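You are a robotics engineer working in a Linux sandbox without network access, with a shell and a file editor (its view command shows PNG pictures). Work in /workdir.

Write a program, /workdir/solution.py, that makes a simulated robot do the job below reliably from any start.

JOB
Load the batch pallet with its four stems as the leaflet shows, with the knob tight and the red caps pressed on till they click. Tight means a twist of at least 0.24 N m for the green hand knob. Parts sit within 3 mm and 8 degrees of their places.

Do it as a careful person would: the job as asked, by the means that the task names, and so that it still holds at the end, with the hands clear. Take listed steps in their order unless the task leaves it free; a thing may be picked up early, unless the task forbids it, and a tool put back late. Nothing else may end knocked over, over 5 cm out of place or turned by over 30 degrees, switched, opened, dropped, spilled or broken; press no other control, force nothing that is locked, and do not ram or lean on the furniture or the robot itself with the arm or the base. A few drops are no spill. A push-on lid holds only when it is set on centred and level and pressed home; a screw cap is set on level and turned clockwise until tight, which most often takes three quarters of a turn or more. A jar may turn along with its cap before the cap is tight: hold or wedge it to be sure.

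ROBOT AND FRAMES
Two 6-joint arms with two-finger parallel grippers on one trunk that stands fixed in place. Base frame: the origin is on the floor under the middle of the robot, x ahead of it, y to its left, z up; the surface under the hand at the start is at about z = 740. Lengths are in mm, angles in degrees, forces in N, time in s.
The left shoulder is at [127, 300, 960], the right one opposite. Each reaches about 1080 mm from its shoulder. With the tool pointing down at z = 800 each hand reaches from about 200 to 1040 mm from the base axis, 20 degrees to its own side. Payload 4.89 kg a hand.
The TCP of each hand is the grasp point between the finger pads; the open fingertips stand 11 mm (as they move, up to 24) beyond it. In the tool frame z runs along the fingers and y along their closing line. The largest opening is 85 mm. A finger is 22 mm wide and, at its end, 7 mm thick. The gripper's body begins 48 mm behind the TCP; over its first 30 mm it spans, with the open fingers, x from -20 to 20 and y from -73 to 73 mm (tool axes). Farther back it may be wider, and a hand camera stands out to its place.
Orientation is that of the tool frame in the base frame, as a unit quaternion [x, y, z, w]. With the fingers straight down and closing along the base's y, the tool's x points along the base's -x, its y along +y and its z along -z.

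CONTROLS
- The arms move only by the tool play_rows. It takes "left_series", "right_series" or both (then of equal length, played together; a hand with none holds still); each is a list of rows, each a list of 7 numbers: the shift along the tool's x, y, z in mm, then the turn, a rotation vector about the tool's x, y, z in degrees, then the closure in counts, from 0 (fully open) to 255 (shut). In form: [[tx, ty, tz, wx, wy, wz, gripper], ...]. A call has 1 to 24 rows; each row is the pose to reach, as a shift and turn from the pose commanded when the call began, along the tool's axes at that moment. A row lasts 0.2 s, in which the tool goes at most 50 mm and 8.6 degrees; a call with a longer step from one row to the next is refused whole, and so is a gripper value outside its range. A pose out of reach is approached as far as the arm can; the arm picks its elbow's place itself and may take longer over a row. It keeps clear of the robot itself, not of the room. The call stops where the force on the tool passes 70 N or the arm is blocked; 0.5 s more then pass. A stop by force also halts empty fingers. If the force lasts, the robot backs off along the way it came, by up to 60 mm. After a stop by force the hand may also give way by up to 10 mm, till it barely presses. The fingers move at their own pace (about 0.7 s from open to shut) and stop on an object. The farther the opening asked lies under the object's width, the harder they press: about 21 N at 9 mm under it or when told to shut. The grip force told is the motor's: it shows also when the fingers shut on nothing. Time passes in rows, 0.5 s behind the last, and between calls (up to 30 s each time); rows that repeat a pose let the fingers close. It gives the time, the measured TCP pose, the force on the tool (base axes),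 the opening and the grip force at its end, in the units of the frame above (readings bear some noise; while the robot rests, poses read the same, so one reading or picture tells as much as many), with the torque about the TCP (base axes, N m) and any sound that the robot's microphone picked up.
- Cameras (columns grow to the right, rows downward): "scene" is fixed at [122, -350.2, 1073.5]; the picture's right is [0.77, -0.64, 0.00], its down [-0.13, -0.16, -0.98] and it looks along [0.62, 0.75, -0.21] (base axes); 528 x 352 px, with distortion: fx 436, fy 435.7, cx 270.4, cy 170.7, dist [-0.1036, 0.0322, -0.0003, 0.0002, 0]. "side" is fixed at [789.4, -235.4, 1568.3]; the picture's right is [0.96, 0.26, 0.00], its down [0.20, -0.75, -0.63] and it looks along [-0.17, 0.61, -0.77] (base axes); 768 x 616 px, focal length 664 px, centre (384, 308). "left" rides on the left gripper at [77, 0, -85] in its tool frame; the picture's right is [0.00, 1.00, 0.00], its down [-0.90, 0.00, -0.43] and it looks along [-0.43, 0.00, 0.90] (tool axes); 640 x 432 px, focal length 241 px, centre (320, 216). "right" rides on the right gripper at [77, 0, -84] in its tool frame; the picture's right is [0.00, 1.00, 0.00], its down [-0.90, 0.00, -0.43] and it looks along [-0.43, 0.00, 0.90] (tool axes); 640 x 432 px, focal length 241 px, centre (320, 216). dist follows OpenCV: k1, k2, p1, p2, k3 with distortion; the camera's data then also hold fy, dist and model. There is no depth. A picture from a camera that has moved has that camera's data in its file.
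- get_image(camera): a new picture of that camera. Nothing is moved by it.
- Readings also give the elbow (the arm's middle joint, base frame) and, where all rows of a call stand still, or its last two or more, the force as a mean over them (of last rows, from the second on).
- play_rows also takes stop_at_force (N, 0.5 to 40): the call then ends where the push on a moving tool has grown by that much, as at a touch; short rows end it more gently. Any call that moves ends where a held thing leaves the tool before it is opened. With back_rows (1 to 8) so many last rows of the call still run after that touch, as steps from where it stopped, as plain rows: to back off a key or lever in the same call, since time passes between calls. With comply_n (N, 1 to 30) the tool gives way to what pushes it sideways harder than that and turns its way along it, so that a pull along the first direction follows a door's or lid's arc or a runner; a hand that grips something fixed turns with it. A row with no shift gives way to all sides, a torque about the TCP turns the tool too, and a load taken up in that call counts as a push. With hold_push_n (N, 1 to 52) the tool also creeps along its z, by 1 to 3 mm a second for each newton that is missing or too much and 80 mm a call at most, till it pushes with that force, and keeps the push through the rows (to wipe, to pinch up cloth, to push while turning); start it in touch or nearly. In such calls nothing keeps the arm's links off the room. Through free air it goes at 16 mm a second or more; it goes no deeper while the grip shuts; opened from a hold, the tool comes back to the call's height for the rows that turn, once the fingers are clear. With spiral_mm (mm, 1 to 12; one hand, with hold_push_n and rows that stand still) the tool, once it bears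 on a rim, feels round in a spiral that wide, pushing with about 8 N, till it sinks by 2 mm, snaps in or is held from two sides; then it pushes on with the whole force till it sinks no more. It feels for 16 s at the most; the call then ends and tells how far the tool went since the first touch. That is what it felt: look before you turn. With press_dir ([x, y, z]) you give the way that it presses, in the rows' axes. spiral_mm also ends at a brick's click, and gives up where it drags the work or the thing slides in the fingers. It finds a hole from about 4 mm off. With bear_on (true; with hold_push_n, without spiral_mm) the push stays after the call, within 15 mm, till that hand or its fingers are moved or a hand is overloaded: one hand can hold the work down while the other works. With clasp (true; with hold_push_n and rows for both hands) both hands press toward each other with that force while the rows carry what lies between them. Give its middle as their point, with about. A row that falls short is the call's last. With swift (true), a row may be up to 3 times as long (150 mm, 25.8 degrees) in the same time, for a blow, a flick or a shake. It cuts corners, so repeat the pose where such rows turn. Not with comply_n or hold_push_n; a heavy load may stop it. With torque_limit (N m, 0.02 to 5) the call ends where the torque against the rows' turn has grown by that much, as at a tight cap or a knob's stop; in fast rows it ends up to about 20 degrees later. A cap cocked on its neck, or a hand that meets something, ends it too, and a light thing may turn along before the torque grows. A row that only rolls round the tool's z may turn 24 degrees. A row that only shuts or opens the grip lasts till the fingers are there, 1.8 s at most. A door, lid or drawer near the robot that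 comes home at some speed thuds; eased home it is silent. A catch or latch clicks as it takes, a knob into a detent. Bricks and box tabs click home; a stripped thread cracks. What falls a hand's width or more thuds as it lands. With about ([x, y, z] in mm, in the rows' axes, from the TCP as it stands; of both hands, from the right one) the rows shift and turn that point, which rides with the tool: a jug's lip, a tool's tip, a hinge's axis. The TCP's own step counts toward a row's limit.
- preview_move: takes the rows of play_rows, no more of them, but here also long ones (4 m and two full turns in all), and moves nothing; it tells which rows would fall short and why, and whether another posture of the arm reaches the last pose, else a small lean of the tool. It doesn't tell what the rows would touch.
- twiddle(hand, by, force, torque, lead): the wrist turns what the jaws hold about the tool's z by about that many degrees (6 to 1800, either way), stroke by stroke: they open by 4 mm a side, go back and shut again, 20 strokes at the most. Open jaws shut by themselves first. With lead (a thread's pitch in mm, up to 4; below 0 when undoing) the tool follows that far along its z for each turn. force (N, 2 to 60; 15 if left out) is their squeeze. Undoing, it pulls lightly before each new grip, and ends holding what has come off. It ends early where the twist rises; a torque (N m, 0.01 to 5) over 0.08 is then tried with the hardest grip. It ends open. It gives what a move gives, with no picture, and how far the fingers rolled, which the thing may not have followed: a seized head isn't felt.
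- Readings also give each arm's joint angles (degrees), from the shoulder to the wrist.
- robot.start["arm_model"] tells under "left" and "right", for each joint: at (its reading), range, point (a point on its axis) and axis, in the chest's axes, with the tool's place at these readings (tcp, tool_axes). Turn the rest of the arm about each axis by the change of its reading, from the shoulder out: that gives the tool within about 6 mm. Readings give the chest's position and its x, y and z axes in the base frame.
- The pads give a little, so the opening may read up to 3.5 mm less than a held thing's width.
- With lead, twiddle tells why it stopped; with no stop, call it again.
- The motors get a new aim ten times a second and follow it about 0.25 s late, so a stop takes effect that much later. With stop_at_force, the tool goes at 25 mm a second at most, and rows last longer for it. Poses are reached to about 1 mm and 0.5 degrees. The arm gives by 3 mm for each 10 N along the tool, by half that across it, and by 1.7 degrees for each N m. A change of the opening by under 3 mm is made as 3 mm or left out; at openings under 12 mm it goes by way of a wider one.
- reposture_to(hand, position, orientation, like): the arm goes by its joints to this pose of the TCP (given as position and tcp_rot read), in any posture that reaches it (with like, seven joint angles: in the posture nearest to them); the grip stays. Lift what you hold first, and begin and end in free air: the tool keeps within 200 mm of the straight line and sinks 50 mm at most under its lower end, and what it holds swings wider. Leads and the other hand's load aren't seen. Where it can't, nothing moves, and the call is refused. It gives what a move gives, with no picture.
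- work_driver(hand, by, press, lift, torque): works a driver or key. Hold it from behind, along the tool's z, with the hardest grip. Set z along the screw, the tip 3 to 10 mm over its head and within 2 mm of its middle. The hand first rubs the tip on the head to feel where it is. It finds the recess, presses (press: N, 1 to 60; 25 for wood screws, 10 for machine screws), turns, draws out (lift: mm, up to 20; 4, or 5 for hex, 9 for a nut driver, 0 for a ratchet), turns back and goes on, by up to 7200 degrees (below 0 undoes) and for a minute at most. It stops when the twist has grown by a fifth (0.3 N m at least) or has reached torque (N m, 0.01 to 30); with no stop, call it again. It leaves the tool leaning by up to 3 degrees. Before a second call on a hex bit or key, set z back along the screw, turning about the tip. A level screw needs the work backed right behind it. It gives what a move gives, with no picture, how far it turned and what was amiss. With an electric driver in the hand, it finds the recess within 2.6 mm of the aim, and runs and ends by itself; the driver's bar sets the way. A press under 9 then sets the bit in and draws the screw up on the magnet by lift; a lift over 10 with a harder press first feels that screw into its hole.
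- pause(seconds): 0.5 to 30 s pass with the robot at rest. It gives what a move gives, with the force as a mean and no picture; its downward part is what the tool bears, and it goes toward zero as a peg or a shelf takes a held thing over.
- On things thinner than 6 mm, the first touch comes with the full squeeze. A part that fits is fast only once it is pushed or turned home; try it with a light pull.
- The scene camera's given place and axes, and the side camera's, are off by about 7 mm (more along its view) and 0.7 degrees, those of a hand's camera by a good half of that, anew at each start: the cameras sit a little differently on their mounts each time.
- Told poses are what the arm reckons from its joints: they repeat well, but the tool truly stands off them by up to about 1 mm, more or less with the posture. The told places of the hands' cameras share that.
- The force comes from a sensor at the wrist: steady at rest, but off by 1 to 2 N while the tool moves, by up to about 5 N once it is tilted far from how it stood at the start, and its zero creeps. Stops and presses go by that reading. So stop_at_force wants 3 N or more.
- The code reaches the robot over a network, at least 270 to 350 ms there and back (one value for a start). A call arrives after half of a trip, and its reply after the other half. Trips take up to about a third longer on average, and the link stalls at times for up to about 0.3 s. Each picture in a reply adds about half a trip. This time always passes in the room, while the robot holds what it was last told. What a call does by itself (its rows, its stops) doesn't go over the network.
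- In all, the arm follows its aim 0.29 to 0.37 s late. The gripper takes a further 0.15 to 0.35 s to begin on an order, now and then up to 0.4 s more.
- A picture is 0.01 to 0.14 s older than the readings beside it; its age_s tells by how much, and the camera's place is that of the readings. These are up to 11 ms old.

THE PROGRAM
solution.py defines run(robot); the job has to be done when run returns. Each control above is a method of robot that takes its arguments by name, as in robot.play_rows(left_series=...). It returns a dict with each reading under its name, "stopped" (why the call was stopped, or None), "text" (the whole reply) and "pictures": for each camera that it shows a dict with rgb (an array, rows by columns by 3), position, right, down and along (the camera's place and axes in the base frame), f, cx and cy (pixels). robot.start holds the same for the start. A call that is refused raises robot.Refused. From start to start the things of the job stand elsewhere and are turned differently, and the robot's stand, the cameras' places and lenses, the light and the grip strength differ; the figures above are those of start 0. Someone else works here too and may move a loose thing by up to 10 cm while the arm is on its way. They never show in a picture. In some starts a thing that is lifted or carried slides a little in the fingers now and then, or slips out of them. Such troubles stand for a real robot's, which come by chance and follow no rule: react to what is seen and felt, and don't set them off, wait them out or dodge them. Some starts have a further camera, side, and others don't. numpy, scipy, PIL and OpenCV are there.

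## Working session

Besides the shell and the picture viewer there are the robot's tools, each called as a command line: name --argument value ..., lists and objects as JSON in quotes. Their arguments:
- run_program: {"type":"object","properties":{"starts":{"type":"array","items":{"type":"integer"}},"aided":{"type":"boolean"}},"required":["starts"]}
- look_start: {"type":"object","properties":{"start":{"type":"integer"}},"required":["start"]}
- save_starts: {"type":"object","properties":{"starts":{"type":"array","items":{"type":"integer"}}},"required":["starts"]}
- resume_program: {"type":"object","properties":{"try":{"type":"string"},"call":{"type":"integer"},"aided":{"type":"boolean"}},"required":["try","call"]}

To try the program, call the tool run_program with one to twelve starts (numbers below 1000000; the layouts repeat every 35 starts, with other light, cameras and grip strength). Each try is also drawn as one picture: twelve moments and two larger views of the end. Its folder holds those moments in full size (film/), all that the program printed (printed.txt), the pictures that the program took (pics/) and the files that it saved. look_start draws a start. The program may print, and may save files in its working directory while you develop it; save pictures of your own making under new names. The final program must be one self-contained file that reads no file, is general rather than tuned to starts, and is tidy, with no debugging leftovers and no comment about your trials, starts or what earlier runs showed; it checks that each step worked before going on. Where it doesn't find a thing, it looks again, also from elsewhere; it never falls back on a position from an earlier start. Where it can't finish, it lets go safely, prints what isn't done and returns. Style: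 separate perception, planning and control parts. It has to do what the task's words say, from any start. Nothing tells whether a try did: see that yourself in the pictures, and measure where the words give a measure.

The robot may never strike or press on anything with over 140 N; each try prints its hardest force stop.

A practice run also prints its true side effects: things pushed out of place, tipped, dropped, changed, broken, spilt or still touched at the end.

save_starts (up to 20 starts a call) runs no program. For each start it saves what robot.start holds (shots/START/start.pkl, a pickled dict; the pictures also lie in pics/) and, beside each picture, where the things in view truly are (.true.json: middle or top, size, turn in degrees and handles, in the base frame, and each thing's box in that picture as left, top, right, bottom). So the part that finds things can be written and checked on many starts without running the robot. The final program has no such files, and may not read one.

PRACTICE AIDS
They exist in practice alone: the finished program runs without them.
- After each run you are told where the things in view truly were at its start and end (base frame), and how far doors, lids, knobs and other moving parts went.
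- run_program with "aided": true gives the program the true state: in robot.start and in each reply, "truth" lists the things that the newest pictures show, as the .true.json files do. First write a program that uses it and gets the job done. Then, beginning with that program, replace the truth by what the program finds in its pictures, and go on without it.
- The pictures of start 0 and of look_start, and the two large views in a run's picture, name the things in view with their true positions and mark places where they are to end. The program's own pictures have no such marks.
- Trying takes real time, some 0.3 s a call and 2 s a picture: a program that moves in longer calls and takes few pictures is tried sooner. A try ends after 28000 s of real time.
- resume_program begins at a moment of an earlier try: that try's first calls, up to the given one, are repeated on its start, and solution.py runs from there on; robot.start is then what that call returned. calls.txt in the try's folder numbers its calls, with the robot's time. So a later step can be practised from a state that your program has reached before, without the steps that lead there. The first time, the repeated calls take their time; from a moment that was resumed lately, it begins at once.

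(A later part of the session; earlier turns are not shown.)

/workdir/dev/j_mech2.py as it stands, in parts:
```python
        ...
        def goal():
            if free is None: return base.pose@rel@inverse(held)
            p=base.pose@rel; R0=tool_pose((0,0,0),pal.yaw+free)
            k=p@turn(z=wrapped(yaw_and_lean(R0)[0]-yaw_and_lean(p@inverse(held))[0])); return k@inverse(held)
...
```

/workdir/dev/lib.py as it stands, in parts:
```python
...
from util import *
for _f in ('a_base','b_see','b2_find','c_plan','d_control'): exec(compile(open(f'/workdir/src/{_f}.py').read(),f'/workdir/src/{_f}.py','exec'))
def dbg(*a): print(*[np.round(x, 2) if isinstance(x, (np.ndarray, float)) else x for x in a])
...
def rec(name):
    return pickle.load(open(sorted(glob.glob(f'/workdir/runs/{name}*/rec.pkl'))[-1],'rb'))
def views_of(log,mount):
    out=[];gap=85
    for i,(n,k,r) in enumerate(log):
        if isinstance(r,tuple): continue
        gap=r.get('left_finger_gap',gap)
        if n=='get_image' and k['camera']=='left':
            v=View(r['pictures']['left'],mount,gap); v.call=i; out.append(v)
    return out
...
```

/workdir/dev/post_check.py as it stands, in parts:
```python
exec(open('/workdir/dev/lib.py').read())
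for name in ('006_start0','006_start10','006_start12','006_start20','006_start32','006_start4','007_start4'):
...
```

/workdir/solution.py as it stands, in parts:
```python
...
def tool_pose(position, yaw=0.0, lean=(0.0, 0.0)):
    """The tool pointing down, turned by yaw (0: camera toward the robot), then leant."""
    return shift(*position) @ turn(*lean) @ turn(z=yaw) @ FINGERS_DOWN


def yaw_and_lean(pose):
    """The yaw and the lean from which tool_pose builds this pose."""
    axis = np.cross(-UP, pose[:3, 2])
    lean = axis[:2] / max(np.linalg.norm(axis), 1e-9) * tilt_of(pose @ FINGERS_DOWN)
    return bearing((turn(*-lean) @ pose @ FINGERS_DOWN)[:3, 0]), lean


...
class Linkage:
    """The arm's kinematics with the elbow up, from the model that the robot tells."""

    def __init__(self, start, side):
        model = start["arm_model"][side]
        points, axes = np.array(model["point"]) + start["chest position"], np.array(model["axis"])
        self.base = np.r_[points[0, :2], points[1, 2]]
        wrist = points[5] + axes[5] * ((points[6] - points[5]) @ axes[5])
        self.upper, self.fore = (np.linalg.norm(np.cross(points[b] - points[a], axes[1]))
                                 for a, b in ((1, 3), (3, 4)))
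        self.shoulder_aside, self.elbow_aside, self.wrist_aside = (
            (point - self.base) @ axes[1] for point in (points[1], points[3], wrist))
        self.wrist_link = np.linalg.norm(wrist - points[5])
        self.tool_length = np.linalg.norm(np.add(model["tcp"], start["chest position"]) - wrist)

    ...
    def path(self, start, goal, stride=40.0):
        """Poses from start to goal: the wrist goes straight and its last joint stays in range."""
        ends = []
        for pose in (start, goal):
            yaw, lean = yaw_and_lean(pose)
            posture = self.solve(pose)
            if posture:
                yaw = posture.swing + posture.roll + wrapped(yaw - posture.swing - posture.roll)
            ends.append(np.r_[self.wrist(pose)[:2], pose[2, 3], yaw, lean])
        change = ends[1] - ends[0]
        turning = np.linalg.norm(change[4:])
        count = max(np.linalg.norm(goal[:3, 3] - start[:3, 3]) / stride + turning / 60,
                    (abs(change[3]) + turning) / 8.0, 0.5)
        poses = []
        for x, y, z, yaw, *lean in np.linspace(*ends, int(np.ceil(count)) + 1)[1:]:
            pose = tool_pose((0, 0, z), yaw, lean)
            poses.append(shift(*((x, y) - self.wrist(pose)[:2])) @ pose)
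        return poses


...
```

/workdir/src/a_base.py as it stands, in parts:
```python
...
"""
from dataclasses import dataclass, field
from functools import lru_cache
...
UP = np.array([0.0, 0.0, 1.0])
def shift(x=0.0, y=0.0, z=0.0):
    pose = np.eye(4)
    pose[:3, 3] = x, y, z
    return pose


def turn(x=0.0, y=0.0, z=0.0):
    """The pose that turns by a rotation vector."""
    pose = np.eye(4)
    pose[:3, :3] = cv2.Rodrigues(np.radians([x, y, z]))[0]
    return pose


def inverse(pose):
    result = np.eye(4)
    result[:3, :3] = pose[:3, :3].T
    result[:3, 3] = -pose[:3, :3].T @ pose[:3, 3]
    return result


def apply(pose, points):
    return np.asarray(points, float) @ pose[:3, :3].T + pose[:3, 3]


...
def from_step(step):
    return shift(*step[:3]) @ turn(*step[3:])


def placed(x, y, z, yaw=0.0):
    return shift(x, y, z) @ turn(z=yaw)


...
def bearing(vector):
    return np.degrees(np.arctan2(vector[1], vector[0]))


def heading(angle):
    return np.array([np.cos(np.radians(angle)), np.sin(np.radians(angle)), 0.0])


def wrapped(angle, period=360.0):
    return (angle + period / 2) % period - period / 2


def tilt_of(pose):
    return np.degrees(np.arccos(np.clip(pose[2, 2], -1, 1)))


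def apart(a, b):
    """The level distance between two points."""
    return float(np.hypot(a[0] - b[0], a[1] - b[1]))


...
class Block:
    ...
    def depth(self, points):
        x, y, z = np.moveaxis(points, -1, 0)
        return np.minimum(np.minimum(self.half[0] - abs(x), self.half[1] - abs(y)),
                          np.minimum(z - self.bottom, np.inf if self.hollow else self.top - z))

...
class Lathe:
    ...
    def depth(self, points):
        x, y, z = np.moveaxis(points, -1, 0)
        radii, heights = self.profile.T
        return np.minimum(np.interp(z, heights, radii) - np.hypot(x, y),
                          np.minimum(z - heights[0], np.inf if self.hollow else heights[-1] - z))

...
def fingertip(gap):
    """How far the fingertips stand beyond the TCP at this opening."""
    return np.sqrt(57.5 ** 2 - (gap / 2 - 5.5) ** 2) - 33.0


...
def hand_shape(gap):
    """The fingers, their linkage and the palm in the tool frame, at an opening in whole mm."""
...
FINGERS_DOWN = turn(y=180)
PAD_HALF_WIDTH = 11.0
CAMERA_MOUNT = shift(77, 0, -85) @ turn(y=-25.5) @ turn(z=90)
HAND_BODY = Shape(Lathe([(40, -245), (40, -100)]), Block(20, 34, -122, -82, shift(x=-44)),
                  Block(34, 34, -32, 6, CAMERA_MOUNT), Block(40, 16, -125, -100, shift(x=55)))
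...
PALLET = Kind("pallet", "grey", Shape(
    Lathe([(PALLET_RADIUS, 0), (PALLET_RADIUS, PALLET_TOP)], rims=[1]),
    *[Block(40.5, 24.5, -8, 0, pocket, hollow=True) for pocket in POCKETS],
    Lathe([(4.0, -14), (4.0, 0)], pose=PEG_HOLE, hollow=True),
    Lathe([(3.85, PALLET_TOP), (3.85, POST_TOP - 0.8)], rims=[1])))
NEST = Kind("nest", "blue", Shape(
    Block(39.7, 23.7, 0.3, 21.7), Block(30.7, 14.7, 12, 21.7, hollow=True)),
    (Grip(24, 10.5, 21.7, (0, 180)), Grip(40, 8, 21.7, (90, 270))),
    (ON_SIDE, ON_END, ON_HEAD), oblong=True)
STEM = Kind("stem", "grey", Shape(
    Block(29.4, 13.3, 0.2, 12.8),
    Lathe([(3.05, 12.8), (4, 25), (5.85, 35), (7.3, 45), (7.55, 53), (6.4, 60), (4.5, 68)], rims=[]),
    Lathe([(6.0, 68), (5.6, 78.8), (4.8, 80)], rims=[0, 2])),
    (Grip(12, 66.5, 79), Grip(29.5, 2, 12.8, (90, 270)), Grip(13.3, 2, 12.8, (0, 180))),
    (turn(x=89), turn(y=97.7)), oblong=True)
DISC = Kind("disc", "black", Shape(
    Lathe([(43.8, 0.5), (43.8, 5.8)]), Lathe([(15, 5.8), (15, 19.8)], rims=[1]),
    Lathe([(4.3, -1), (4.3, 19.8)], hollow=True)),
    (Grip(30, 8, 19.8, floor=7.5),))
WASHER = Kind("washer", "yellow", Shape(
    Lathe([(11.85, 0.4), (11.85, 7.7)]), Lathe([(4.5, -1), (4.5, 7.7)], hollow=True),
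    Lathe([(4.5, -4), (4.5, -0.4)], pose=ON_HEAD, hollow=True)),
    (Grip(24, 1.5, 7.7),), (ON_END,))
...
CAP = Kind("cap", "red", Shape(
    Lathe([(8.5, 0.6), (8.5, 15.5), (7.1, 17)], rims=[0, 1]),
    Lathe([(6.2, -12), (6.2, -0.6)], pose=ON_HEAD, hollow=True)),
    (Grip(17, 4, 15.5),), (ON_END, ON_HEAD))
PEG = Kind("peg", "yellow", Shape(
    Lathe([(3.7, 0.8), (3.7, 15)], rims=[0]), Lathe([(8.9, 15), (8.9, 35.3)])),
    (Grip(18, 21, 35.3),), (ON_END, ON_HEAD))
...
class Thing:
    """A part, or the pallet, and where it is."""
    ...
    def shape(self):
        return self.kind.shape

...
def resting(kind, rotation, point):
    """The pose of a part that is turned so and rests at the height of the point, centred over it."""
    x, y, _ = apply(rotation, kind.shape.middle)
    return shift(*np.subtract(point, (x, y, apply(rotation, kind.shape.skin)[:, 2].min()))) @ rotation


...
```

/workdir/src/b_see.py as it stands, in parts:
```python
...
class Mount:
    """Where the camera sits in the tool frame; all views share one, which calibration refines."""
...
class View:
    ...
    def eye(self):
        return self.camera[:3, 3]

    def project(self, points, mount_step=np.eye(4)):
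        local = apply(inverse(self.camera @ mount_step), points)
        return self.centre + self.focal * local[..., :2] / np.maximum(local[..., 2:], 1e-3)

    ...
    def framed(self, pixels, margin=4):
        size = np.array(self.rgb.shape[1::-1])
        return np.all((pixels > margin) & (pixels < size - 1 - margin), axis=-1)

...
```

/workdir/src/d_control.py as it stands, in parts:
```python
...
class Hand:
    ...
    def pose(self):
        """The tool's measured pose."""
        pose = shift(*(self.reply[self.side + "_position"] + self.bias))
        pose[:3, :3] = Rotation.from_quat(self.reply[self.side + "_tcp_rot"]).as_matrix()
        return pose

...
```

```bash
cd /workdir && cat > src/c_plan.py <<'E'


# =================================================================================================
# Planning: the arm's linkage, clearances, viewpoints, grasps and routes
# =================================================================================================

STAND_OFF = 58.0  # how far before a grasp, and after a release, the hand stops to look
STEEPEST_LEAN = 62.0
MARGINS = (6, 4, 2)  # room beside the fingers, from comfortable to tight
RELEASE = 9.0  # by how much the jaws open to let go


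def tool_pose(position, yaw=0.0, lean=(0.0, 0.0)):
    """The tool pointing down, turned by yaw (0: camera toward the robot), then leant."""
    return shift(*position) @ turn(*lean) @ turn(z=yaw) @ FINGERS_DOWN


def lean_of(tool):
    return tilt_of(tool @ FINGERS_DOWN)


def yaw_and_lean(tool):
    """The yaw and the lean from which tool_pose builds this pose."""
    axis = np.cross(-UP, tool[:3, 2])
    lean = axis[:2] / max(np.linalg.norm(axis), 1e-9) * lean_of(tool)
    return bearing((turn(*-lean) @ tool @ FINGERS_DOWN)[:3, 0]), lean


def raised(pose, height):
    return shift(z=height) @ pose


def backed(tool, distance=STAND_OFF):
    return tool @ shift(z=-distance)


@dataclass
class Posture:
    swing: float  # the bearing of the arm's plane
    roll: float  # the last joint's angle
    slack: float  # how much farther the arm could stretch
    forearm: np.ndarray  # the centres of the balls of Linkage.FOREARM
    wrist: np.ndarray  # the centres of the two wrist joints


class Linkage:
    """The arm's kinematics with the elbow up, from the model that the robot tells."""

    FOREARM = np.array([60, 52, 46, 46, 46, 60, 72, 72, 72, 72, 72])  # radii, from the elbow on
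    WRIST = 62.0

    def __init__(self, start, side):
        model = start["arm_model"][side]
        points, axes = np.array(model["point"]) + start["chest position"], np.array(model["axis"])
        self.base = np.r_[points[0, :2], points[1, 2]]
        wrist = points[5] + axes[5] * ((points[6] - points[5]) @ axes[5])
        self.upper, self.fore = (np.linalg.norm(np.cross(points[b] - points[a], axes[1]))
                                 for a, b in ((1, 3), (3, 4)))
        self.elbow_aside, self.wrist_aside = (np.array([points[3], wrist]) - self.base) @ axes[1]
        self.wrist_link = np.linalg.norm(wrist - points[5])
        self.tool_length = np.linalg.norm(np.add(model["tcp"], start["chest position"]) - wrist)

    def wrist(self, tool):
        return apply(tool, (0, 0, -self.tool_length))

    def solve(self, tool):
        """The posture that reaches the tool's pose, or None."""
        wrist = self.wrist(tool)
        distance = apart(wrist, self.base)
        if distance < abs(self.wrist_aside) + 60:
            return None
        swing = bearing(wrist - self.base) - np.degrees(np.arcsin(self.wrist_aside / distance))
        ahead, left = heading(swing), heading(swing + 90)
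        bend_axis = np.cross(tool[:3, 2], left)
        if np.linalg.norm(bend_axis) < 0.4:
            return None
        bend_axis /= np.linalg.norm(bend_axis)
        knuckle = wrist - self.wrist_link * bend_axis
        out, up = (knuckle - self.base) @ ahead, knuckle[2] - self.base[2]
        span = np.hypot(out, up)
        if not 200 < span < self.upper + self.fore:
            return None
        rise = np.arctan2(up, out) + np.arccos(
            (self.upper ** 2 + span ** 2 - self.fore ** 2) / (2 * self.upper * span))
        elbow = self.base + self.upper * (np.cos(rise) * ahead + np.sin(rise) * UP)
        forearm = np.linspace(elbow, knuckle - self.wrist_aside * left, len(self.FOREARM))
        roll = -np.degrees(np.arctan2(bend_axis @ tool[:3, 1], -bend_axis @ tool[:3, 0]))
        return Posture(swing, roll, self.upper + self.fore - span,
                       forearm + self.elbow_aside * left, np.array([knuckle, wrist]))

    def path(self, start, goal, stride=30.0):
        """Poses from start to goal: the wrist goes straight and its last joint stays in range."""
        ends = []
        for tool in (start, goal):
            yaw, lean = yaw_and_lean(tool)
            posture = self.solve(tool)
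            if posture:
                yaw = posture.swing + posture.roll + wrapped(yaw - posture.swing - posture.roll)
            ends.append(np.r_[self.wrist(tool)[:2], tool[2, 3], yaw, lean])
        change = ends[1] - ends[0]
        count = max(np.linalg.norm(goal[:3, 3] - start[:3, 3]) / stride,
                    (abs(change[3]) + np.linalg.norm(change[4:])) / 8.0, 0.5)
        poses = []
        for x, y, z, yaw, *lean in np.linspace(*ends, int(np.ceil(count)) + 1)[1:]:
            tool = tool_pose((0, 0, z), yaw, lean)
            poses.append(shift(*((x, y) - self.wrist(tool)[:2])) @ tool)
        return poses


class Relief:
    """The heights of all that stands on the table, but for the things left out."""

    def __init__(self, scene, left_out=()):
        solids = [apply(thing.pose, solid) for thing in scene.things if thing not in left_out
                  for solid in thing.shape.solids]
        tops = np.zeros(MAP_SHAPE, np.float32)
        for solid in sorted(solids, key=lambda points: points[:, 2].max()):
            outline = cv2.convexHull(np.column_stack(cells(solid)[::-1]))
            cv2.fillConvexPoly(tops, outline, float(solid[:, 2].max()))
        self.grown = {0: np.maximum(tops, scene.table + scene.floor.clutter())}

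    def overlap(self, points, margin):
        """How far the points must rise to clear all that lies within the margin beside them."""
        if margin not in self.grown:
            self.grown[margin] = cv2.dilate(self.grown[0], round_brush(margin))
        return float(np.max(self.grown[margin][cells(points)] - points[:, 2]))


@dataclass
class Grasp:
    held: np.ndarray  # the part's pose in the tool frame
    width: float
    rest: np.ndarray  # how the part is turned when this grasp sets it down
    direct: bool  # whether it can go onto the pallet in this grasp
    opening: float = 85.0


def make_grasp(part, grip, side, slant):
    """The grasp that comes at this slant from the part's top, or None if the pads get no hold.

    The pads cover as much of the grip as they can while they stay above the table, both as the
    part lies now and as it will be set down.
    """
    rotation = turn(z=side) @ turn(y=slant) @ FINGERS_DOWN
    upright = abs(slant) <= STEEPEST_LEAN
    rest = np.eye(4) if upright else turn(y=-90 * np.sign(slant)) @ turn(z=-side)
    middle, half = (grip.low + grip.high) / 2 * UP, (grip.high - grip.low) / 2
    tips = np.array(list(product(np.arange(-12, 13), [0], half - np.arange(0, 20, 0.5))))
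    corners = np.array(list(product((-1, 1), (-1, 1), [0]))) * (PAD_HALF_WIDTH, grip.width / 2 + 12, 0)
    reached = middle + apply(rotation, tips[:, None] + corners)
    for up, floor in ((part.pose[2, :3], -np.inf), (rest[2, :3], grip.floor if upright else -np.inf)):
        above = np.all(reached @ up >= max((part.shape.skin @ up).min() + 1, floor), axis=1)
        tips, reached = tips[above], reached[above]
    axis = np.linspace(-half, half, 15)[:, None] * rotation[2, :3] - tips[:, None]
    inside = np.clip(np.minimum(PAD_HALF_WIDTH - abs(axis[..., 0]), -axis[..., 2]), 0, 3)
    cover = inside.mean(axis=1) / 3 * 2 * half - 0.05 * abs(tips[:, 0])
    if not len(cover) or cover.max() < 3.5:
        return None
    tool = shift(*middle) @ rotation @ shift(*tips[cover.argmax()] - fingertip(grip.width) * UP)
    if hand_shape(round(grip.width)).depth(apply(inverse(tool), part.shape.skin)).max() > 0.7:
        return None
    return Grasp(inverse(tool), grip.width, rest, slant == 0 and grip is part.kind.grips[0])


class Planner:
    """Chooses poses and routes for one arm in the scene as it is known."""

    SIGHT = turn(y=-20)[:3, 2]  # the line of sight, in the tool frame, on which things are viewed
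    LEANS = [(0.0, 0.0)] + [tuple(angle * heading(way)[:2])
                            for angle in (15, 30, 45) for way in range(0, 360, 45)]

    def __init__(self, linkage, scene):
        self.linkage, self.scene = linkage, scene

    def reaches(self, tool, spare=1.0):
        """Tells whether the arm gets there within its joints' ranges and clear of the shelf."""
        posture = self.linkage.solve(tool)
        if not posture or posture.slack < 6 * spare or abs(posture.roll) > 172 - 6 * spare:
            return False
        camera = apply(tool, CAMERA_MOUNT[:3, 3])
        if np.any(np.linalg.norm(posture.forearm - camera, axis=1) < Linkage.FOREARM + 35):
            return False
        centres = np.vstack([posture.forearm, posture.wrist, tool[:3, 3], camera])
        radii = np.r_[Linkage.FOREARM, Linkage.WRIST, Linkage.WRIST, 75, 35]
        return bool(np.all(self.scene.shelf_distance(centres) > radii + 6 + 8 * spare))

    def has_room(self, relief, tool, gap, margin):
        """Tells whether the hand fits there, and the arm can come and go."""
        if (relief.overlap(apply(tool, hand_shape(round(gap)).skin), margin) > -0.5
                or relief.overlap(apply(tool, HAND_BODY.skin), 10) > -6
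                or not all(map(self.reaches, (tool, backed(tool), raised(tool, 100))))):
            return False
        return relief.overlap(self.linkage.solve(tool).wrist, 50) < -Linkage.WRIST

    def awkwardness(self, tool):
        return lean_of(tool) + 0.04 * abs(wrapped(yaw_and_lean(tool)[0] - 10))

    def viewpoint(self, target, distance, yaw=0.0):
        """A pose from which the camera sees the target, turned as near to that yaw as may be."""
        relief = Relief(self.scene)
        options = product(range(-180, 180, 20), self.LEANS)
        for extra, lean in sorted(options, key=lambda o: 0.4 * abs(o[0]) + np.hypot(*o[1])):
            rotation = tool_pose((0, 0, 0), yaw + extra, lean)
            sight = apply(rotation, CAMERA_MOUNT[:3, 3] + distance * self.SIGHT)
            tool = shift(*(target - sight)) @ rotation
            if self.has_room(relief, raised(tool, -15), 85, 16) and self.reaches(tool):
                return tool
        return None

    def route(self, start, goal, gap, load=None):
        """Poses from start to goal over all that is in the way; a load is carried low."""
        relief = Relief(self.scene, [load] if load else [])
        points = np.vstack([hand_shape(round(gap)).skin, HAND_BODY.skin])[::3]
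        if load:
            points = np.vstack([points, apply(inverse(start) @ load.pose, load.shape.skin)])
        beside, above = (16, 14) if load else (30, 25)
        centre = tool_pose((*(self.linkage.base[:2] + (560, -130)), self.scene.table + 160))
        for stops in ([start, goal], [start, centre, goal]):
            level = [start] + [pose for leg in zip(stops, stops[1:]) for pose in self.linkage.path(*leg)]
            heights = np.array([pose[2, 3] for pose in level])
            needed = heights + [relief.overlap(apply(pose, points), beside) + above for pose in level]
            steps = abs(np.subtract.outer(*[np.arange(len(level))] * 2))
            needed = np.max(needed - 25 * np.maximum(steps - 1, 0), axis=1)
            poses = [raised(pose, max(lift, 0)) for pose, lift in zip(level, needed - heights)]
            if all(self.reaches(pose, spare=0) for pose in poses[2:]):
                return poses[:1] + poses + poses[-1:] + [goal]
        return None

    def best_put(self, part, grasp, places):
        """Of the poses that the part may end in, the one that suits the hand best, or None."""
        relief, back = Relief(self.scene, [part]), inverse(grasp.held)
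        for margin in MARGINS:
            for group in places:
                for place in sorted(group, key=lambda pose: self.awkwardness(pose @ back)):
                    if self.has_room(relief, place @ back, grasp.width + RELEASE, margin):
                        return place
        return None

    def onto_seat(self, part, grasp, seat):
        yaws = range(0, 360, 180 if part.kind.oblong else 5)
        return self.best_put(part, grasp, [[self.scene.pose_of(seat) @ turn(z=yaw) for yaw in yaws]])

    def onto_table(self, part, grasp):
        """A roomy place on the table; a part that stays lying gets its top toward the robot."""
        taken = (Relief(self.scene, [part]).grown[0] > self.scene.table + 1) | ~self.scene.floor.bare
        room = cv2.distanceTransform(np.uint8(~taken), cv2.DIST_L2, 5) * CELL
        spots = self.linkage.base[:2] + list(product(range(400, 741, 20), range(-340, 161, 20)))
        merit = np.minimum(room[cells(spots)], 75) - 0.05 * np.hypot(*(spots - part.middle[:2]).T)
        chosen = []
        for spot in spots[np.argsort(-merit)]:
            if len(chosen) < 4 and all(apart(spot, other) > 60 for other in chosen):
                chosen.append(spot)
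        rotations = [turn(z=yaw) @ grasp.rest for yaw in range(0, 360, 20)]
        rotations = [rotation for rotation in rotations if rotation[2, 2] > 0.5 or rotation[0, 2] < -0.7]
        return self.best_put(part, grasp, [
            [resting(part.kind, rotation, (*spot, self.scene.table)) for rotation in rotations]
            for spot in chosen if room[cells(spot)] > part.shape.radius + 12])

    def grasp(self, part, seat):
        """The best grasp to take the part to its seat or, failing that, to a better rest."""
        options = []
        for rank, grip in enumerate(part.kind.grips):
            for side, slant in product(grip.sides, range(-150, 151, 10)):
                tool = part.pose @ turn(z=side) @ turn(y=slant) @ FINGERS_DOWN
                lying = abs(slant) > STEEPEST_LEAN
                if lean_of(tool) > STEEPEST_LEAN or abs(tool[2, 1]) > 0.45:
                    continue
                cost = (self.awkwardness(tool) + 100 * abs(tool[2, 1]) + 15 * rank + 200 * lying
                        + max(lean_of(tool), abs(abs(slant) - 90 * lying))
                        + 4 * (part.kind.oblong and side % 180 > 0))
                options.append((slant != 0 or rank > 0, cost, grip, side, slant))
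        relief, made, sets_down = Relief(self.scene, [part]), {}, {}
        options.sort(key=lambda option: option[1])
        for detour, dearest in ((False, np.inf), (True, 200), (True, np.inf)):
            for margin, (indirect, cost, grip, side, slant) in product(MARGINS, options):
                if cost > dearest or (indirect and not detour):
                    continue
                if (grip, side, slant) not in made:
                    made[grip, side, slant] = make_grasp(part, grip, side, slant)
                grasp, opening = made[grip, side, slant], grip.width + 2 * margin + 5
                if not grasp or not self.has_room(relief, part.pose @ inverse(grasp.held), opening, margin):
                    continue
                key = detour, grip, slant, side if part.kind.oblong else 0
                if key not in sets_down:
                    put = self.onto_table(part, grasp) if detour else self.onto_seat(part, grasp, seat)
                    sets_down[key] = put is not None
                if sets_down[key]:
                    return replace(grasp, opening=opening, direct=not detour)
        return None
E
cat > dev/colours.py <<'E'
import os
exec(open('/workdir/dev/lib.py').read().replace(",'c_plan','d_control'",""))
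K={'pallet':PALLET,'nest':NEST,'stem':STEM,'disc':DISC,'washer':WASHER,'peg':PEG,'cap':CAP}
for s,m in ((24,[-0.06,-1.8,-5.19,0.32,0.3,-0.21]),(20,[-1.98,0.18,-5.16,0.35,0.09,-0.38]),(27,[0.63,-1.73,-4.72,0.06,-0.11,0.27])):
    log=rec(f'009_start{s}'); M=Mount(); M.pose=CAMERA_MOUNT@from_step(m)
    V=views_of(log,M)
    T=[Thing(K[t['name'].split()[-1]],placed(*t['centre'][:2],740.3,t['yaw'])) for t in log[0][2]['truth'] if t['name'].split()[-1] in K]
    print(s,'medians',[np.median(v.rgb[:280].reshape(-1,3),axis=0).round() for v in V[:40:6]])
    def feat(px): 
        l=np.log(px+6); return np.c_[l[:,0]-l[:,1],l[:,2]-l[:,1],l.mean(1)]
    v=V[4]; w=np.median(feat(v.rgb[:280].reshape(-1,3)),axis=0); print(' wood',w.round(2))
    wp=np.vstack([feat(v.rgb[:280:3,::3].reshape(-1,3))-w for v in V[4:8]]); wp=wp[np.hypot(wp[:,0],wp[:,1])<.15]
    print('  wood pct',np.percentile(wp,[1,10,90,99],axis=0).T.round(2).tolist())
    for name,k in K.items():
        F=[]
        for t in T:
            if t.kind is not k: continue
            for v in V[:6] if name in('nest','pallet') else V[:17]:
                top={'stem':[(10,0,12.8),(-10,0,12.8),(0,0,80)],'nest':[(17,0,21.7),(0,10,21.7),(0,-10,21.7)],'pallet':[(40,40,22),(-40,40,22),(20,0,22)],'disc':[(30,0,6),(0,30,6)],'washer':[(8,0,8),(0,8,8)],'peg':[(0,0,28),(6,0,35)],'cap':[(0,0,17),(0,0,8)]}[name]
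                p=apply(t.pose,top); q=v.project(p); q=q[v.framed(q)&(q[:,1]<280)].round().astype(int)
                F.append(feat(v.rgb[q[:,1],q[:,0]])-w)
        F=np.vstack(F)
        if len(F): print('  ',name,len(F),np.percentile(F,[10,50,90],axis=0).T.round(2).tolist())
E
sed -i 's/^from dataclasses import dataclass, field/from dataclasses import dataclass, replace/' src/a_base.py; python3 dev/colours.py
```

```text
24 medians [array([142., 118.,  91.], dtype=float32), array([112.,  93.,  72.], dtype=float32), array([152., 126.,  97.], dtype=float32), array([120., 100.,  75.], dtype=float32), array([139., 118.,  93.], dtype=float32), array([156., 130., 107.], dtype=float32), array([153., 131., 107.], dtype=float32)]
 wood [ 0.17 -0.25  4.82]
  wood pct [[-0.05, -0.02, 0.03, 0.05], [-0.05, -0.03, 0.04, 0.09], [-0.78, -0.34, 0.15, 0.3]]
   pallet 15 [[-0.17, -0.16, -0.14], [0.22, 0.23, 0.25], [-0.13, 0.01, 0.57]]
   nest 39 [[-0.59, -0.47, -0.35], [0.62, 0.72, 0.8], [-0.51, -0.34, 0.04]]
   stem 19 [[-0.16, -0.16, -0.09], [0.12, 0.24, 0.25], [-0.3, 0.3, 0.7]]
   disc 8 [[-0.17, -0.15, -0.13], [0.24, 0.27, 0.28], [-1.25, -1.2, -1.09]]
   washer 2 [[0.01, 0.02, 0.03], [-0.33, -0.3, -0.26], [-0.62, -0.53, -0.44]]
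   peg 8 [[-0.11, -0.03, 0.07], [-1.32, -0.61, -0.29], [-0.47, 0.34, 0.52]]
   cap 19 [[0.73, 0.86, 1.02], [0.07, 0.17, 0.21], [-0.96, -0.45, -0.11]]
20 medians [array([139., 123.,  99.], dtype=float32), array([108.,  91.,  68.], dtype=float32), array([110.,  95.,  78.], dtype=float32), array([107.,  90.,  68.], dtype=float32), array([136., 117.,  91.], dtype=float32), array([134., 114.,  86.], dtype=float32), array([118., 100.,  77.], dtype=float32)]
 wood [ 0.16 -0.26  4.66]
  wood pct [[-0.04, -0.02, 0.03, 0.04], [-0.05, -0.03, 0.02, 0.05], [-0.71, -0.26, 0.18, 0.36]]
   pallet 12 [[-0.17, -0.16, -0.15], [0.2, 0.23, 0.25], [-0.12, 0.05, 0.25]]
   nest 20 [[-0.62, -0.5, -0.3], [0.54, 0.76, 0.82], [-0.49, -0.3, 0.15]]
   stem 13 [[-0.17, -0.16, -0.14], [0.21, 0.23, 0.24], [-0.19, 0.1, 0.55]]
   disc 6 [[-0.17, -0.16, -0.13], [0.26, 0.29, 0.31], [-1.44, -1.21, -1.09]]
   washer 9 [[0.01, 0.03, 0.04], [-0.42, -0.37, -0.31], [-0.37, -0.23, -0.17]]
   cap 33 [[0.49, 0.82, 1.09], [0.12, 0.2, 0.23], [-1.16, -0.34, 0.01]]
27 medians [array([145., 123.,  95.], dtype=float32), array([128., 107.,  79.], dtype=float32), array([142., 119.,  93.], dtype=float32), array([150., 124.,  92.], dtype=float32), array([161., 140., 112.], dtype=float32), array([163., 135.,  99.], dtype=float32), array([143., 119.,  90.], dtype=float32)]
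 wood [ 0.18 -0.28  4.61]
  wood pct [[-0.06, -0.03, 0.04, 0.06], [-0.07, -0.04, 0.03, 0.09], [-0.74, -0.18, 0.22, 0.39]]
   pallet 13 [[-0.16, -0.16, -0.14], [0.21, 0.23, 0.25], [0.09, 0.18, 0.62]]
   nest 24 [[-0.61, -0.52, -0.25], [0.64, 0.76, 0.82], [-0.27, -0.16, 0.1]]
   stem 5 [[-0.19, -0.18, -0.18], [0.25, 0.28, 0.29], [0.62, 0.95, 0.96]]
   disc 4 [[-0.2, -0.15, -0.14], [0.24, 0.28, 0.31], [-1.36, -1.04, -0.66]]
   washer 7 [[0.02, 0.04, 0.06], [-0.46, -0.43, -0.31], [-0.25, -0.23, -0.13]]
   peg 4 [[-0.03, -0.02, 0.03], [-0.93, -0.61, -0.45], [-0.0, 0.43, 0.52]]
   cap 21 [[0.54, 0.88, 1.08], [0.02, 0.17, 0.24], [-1.15, -0.33, 0.11]]
```

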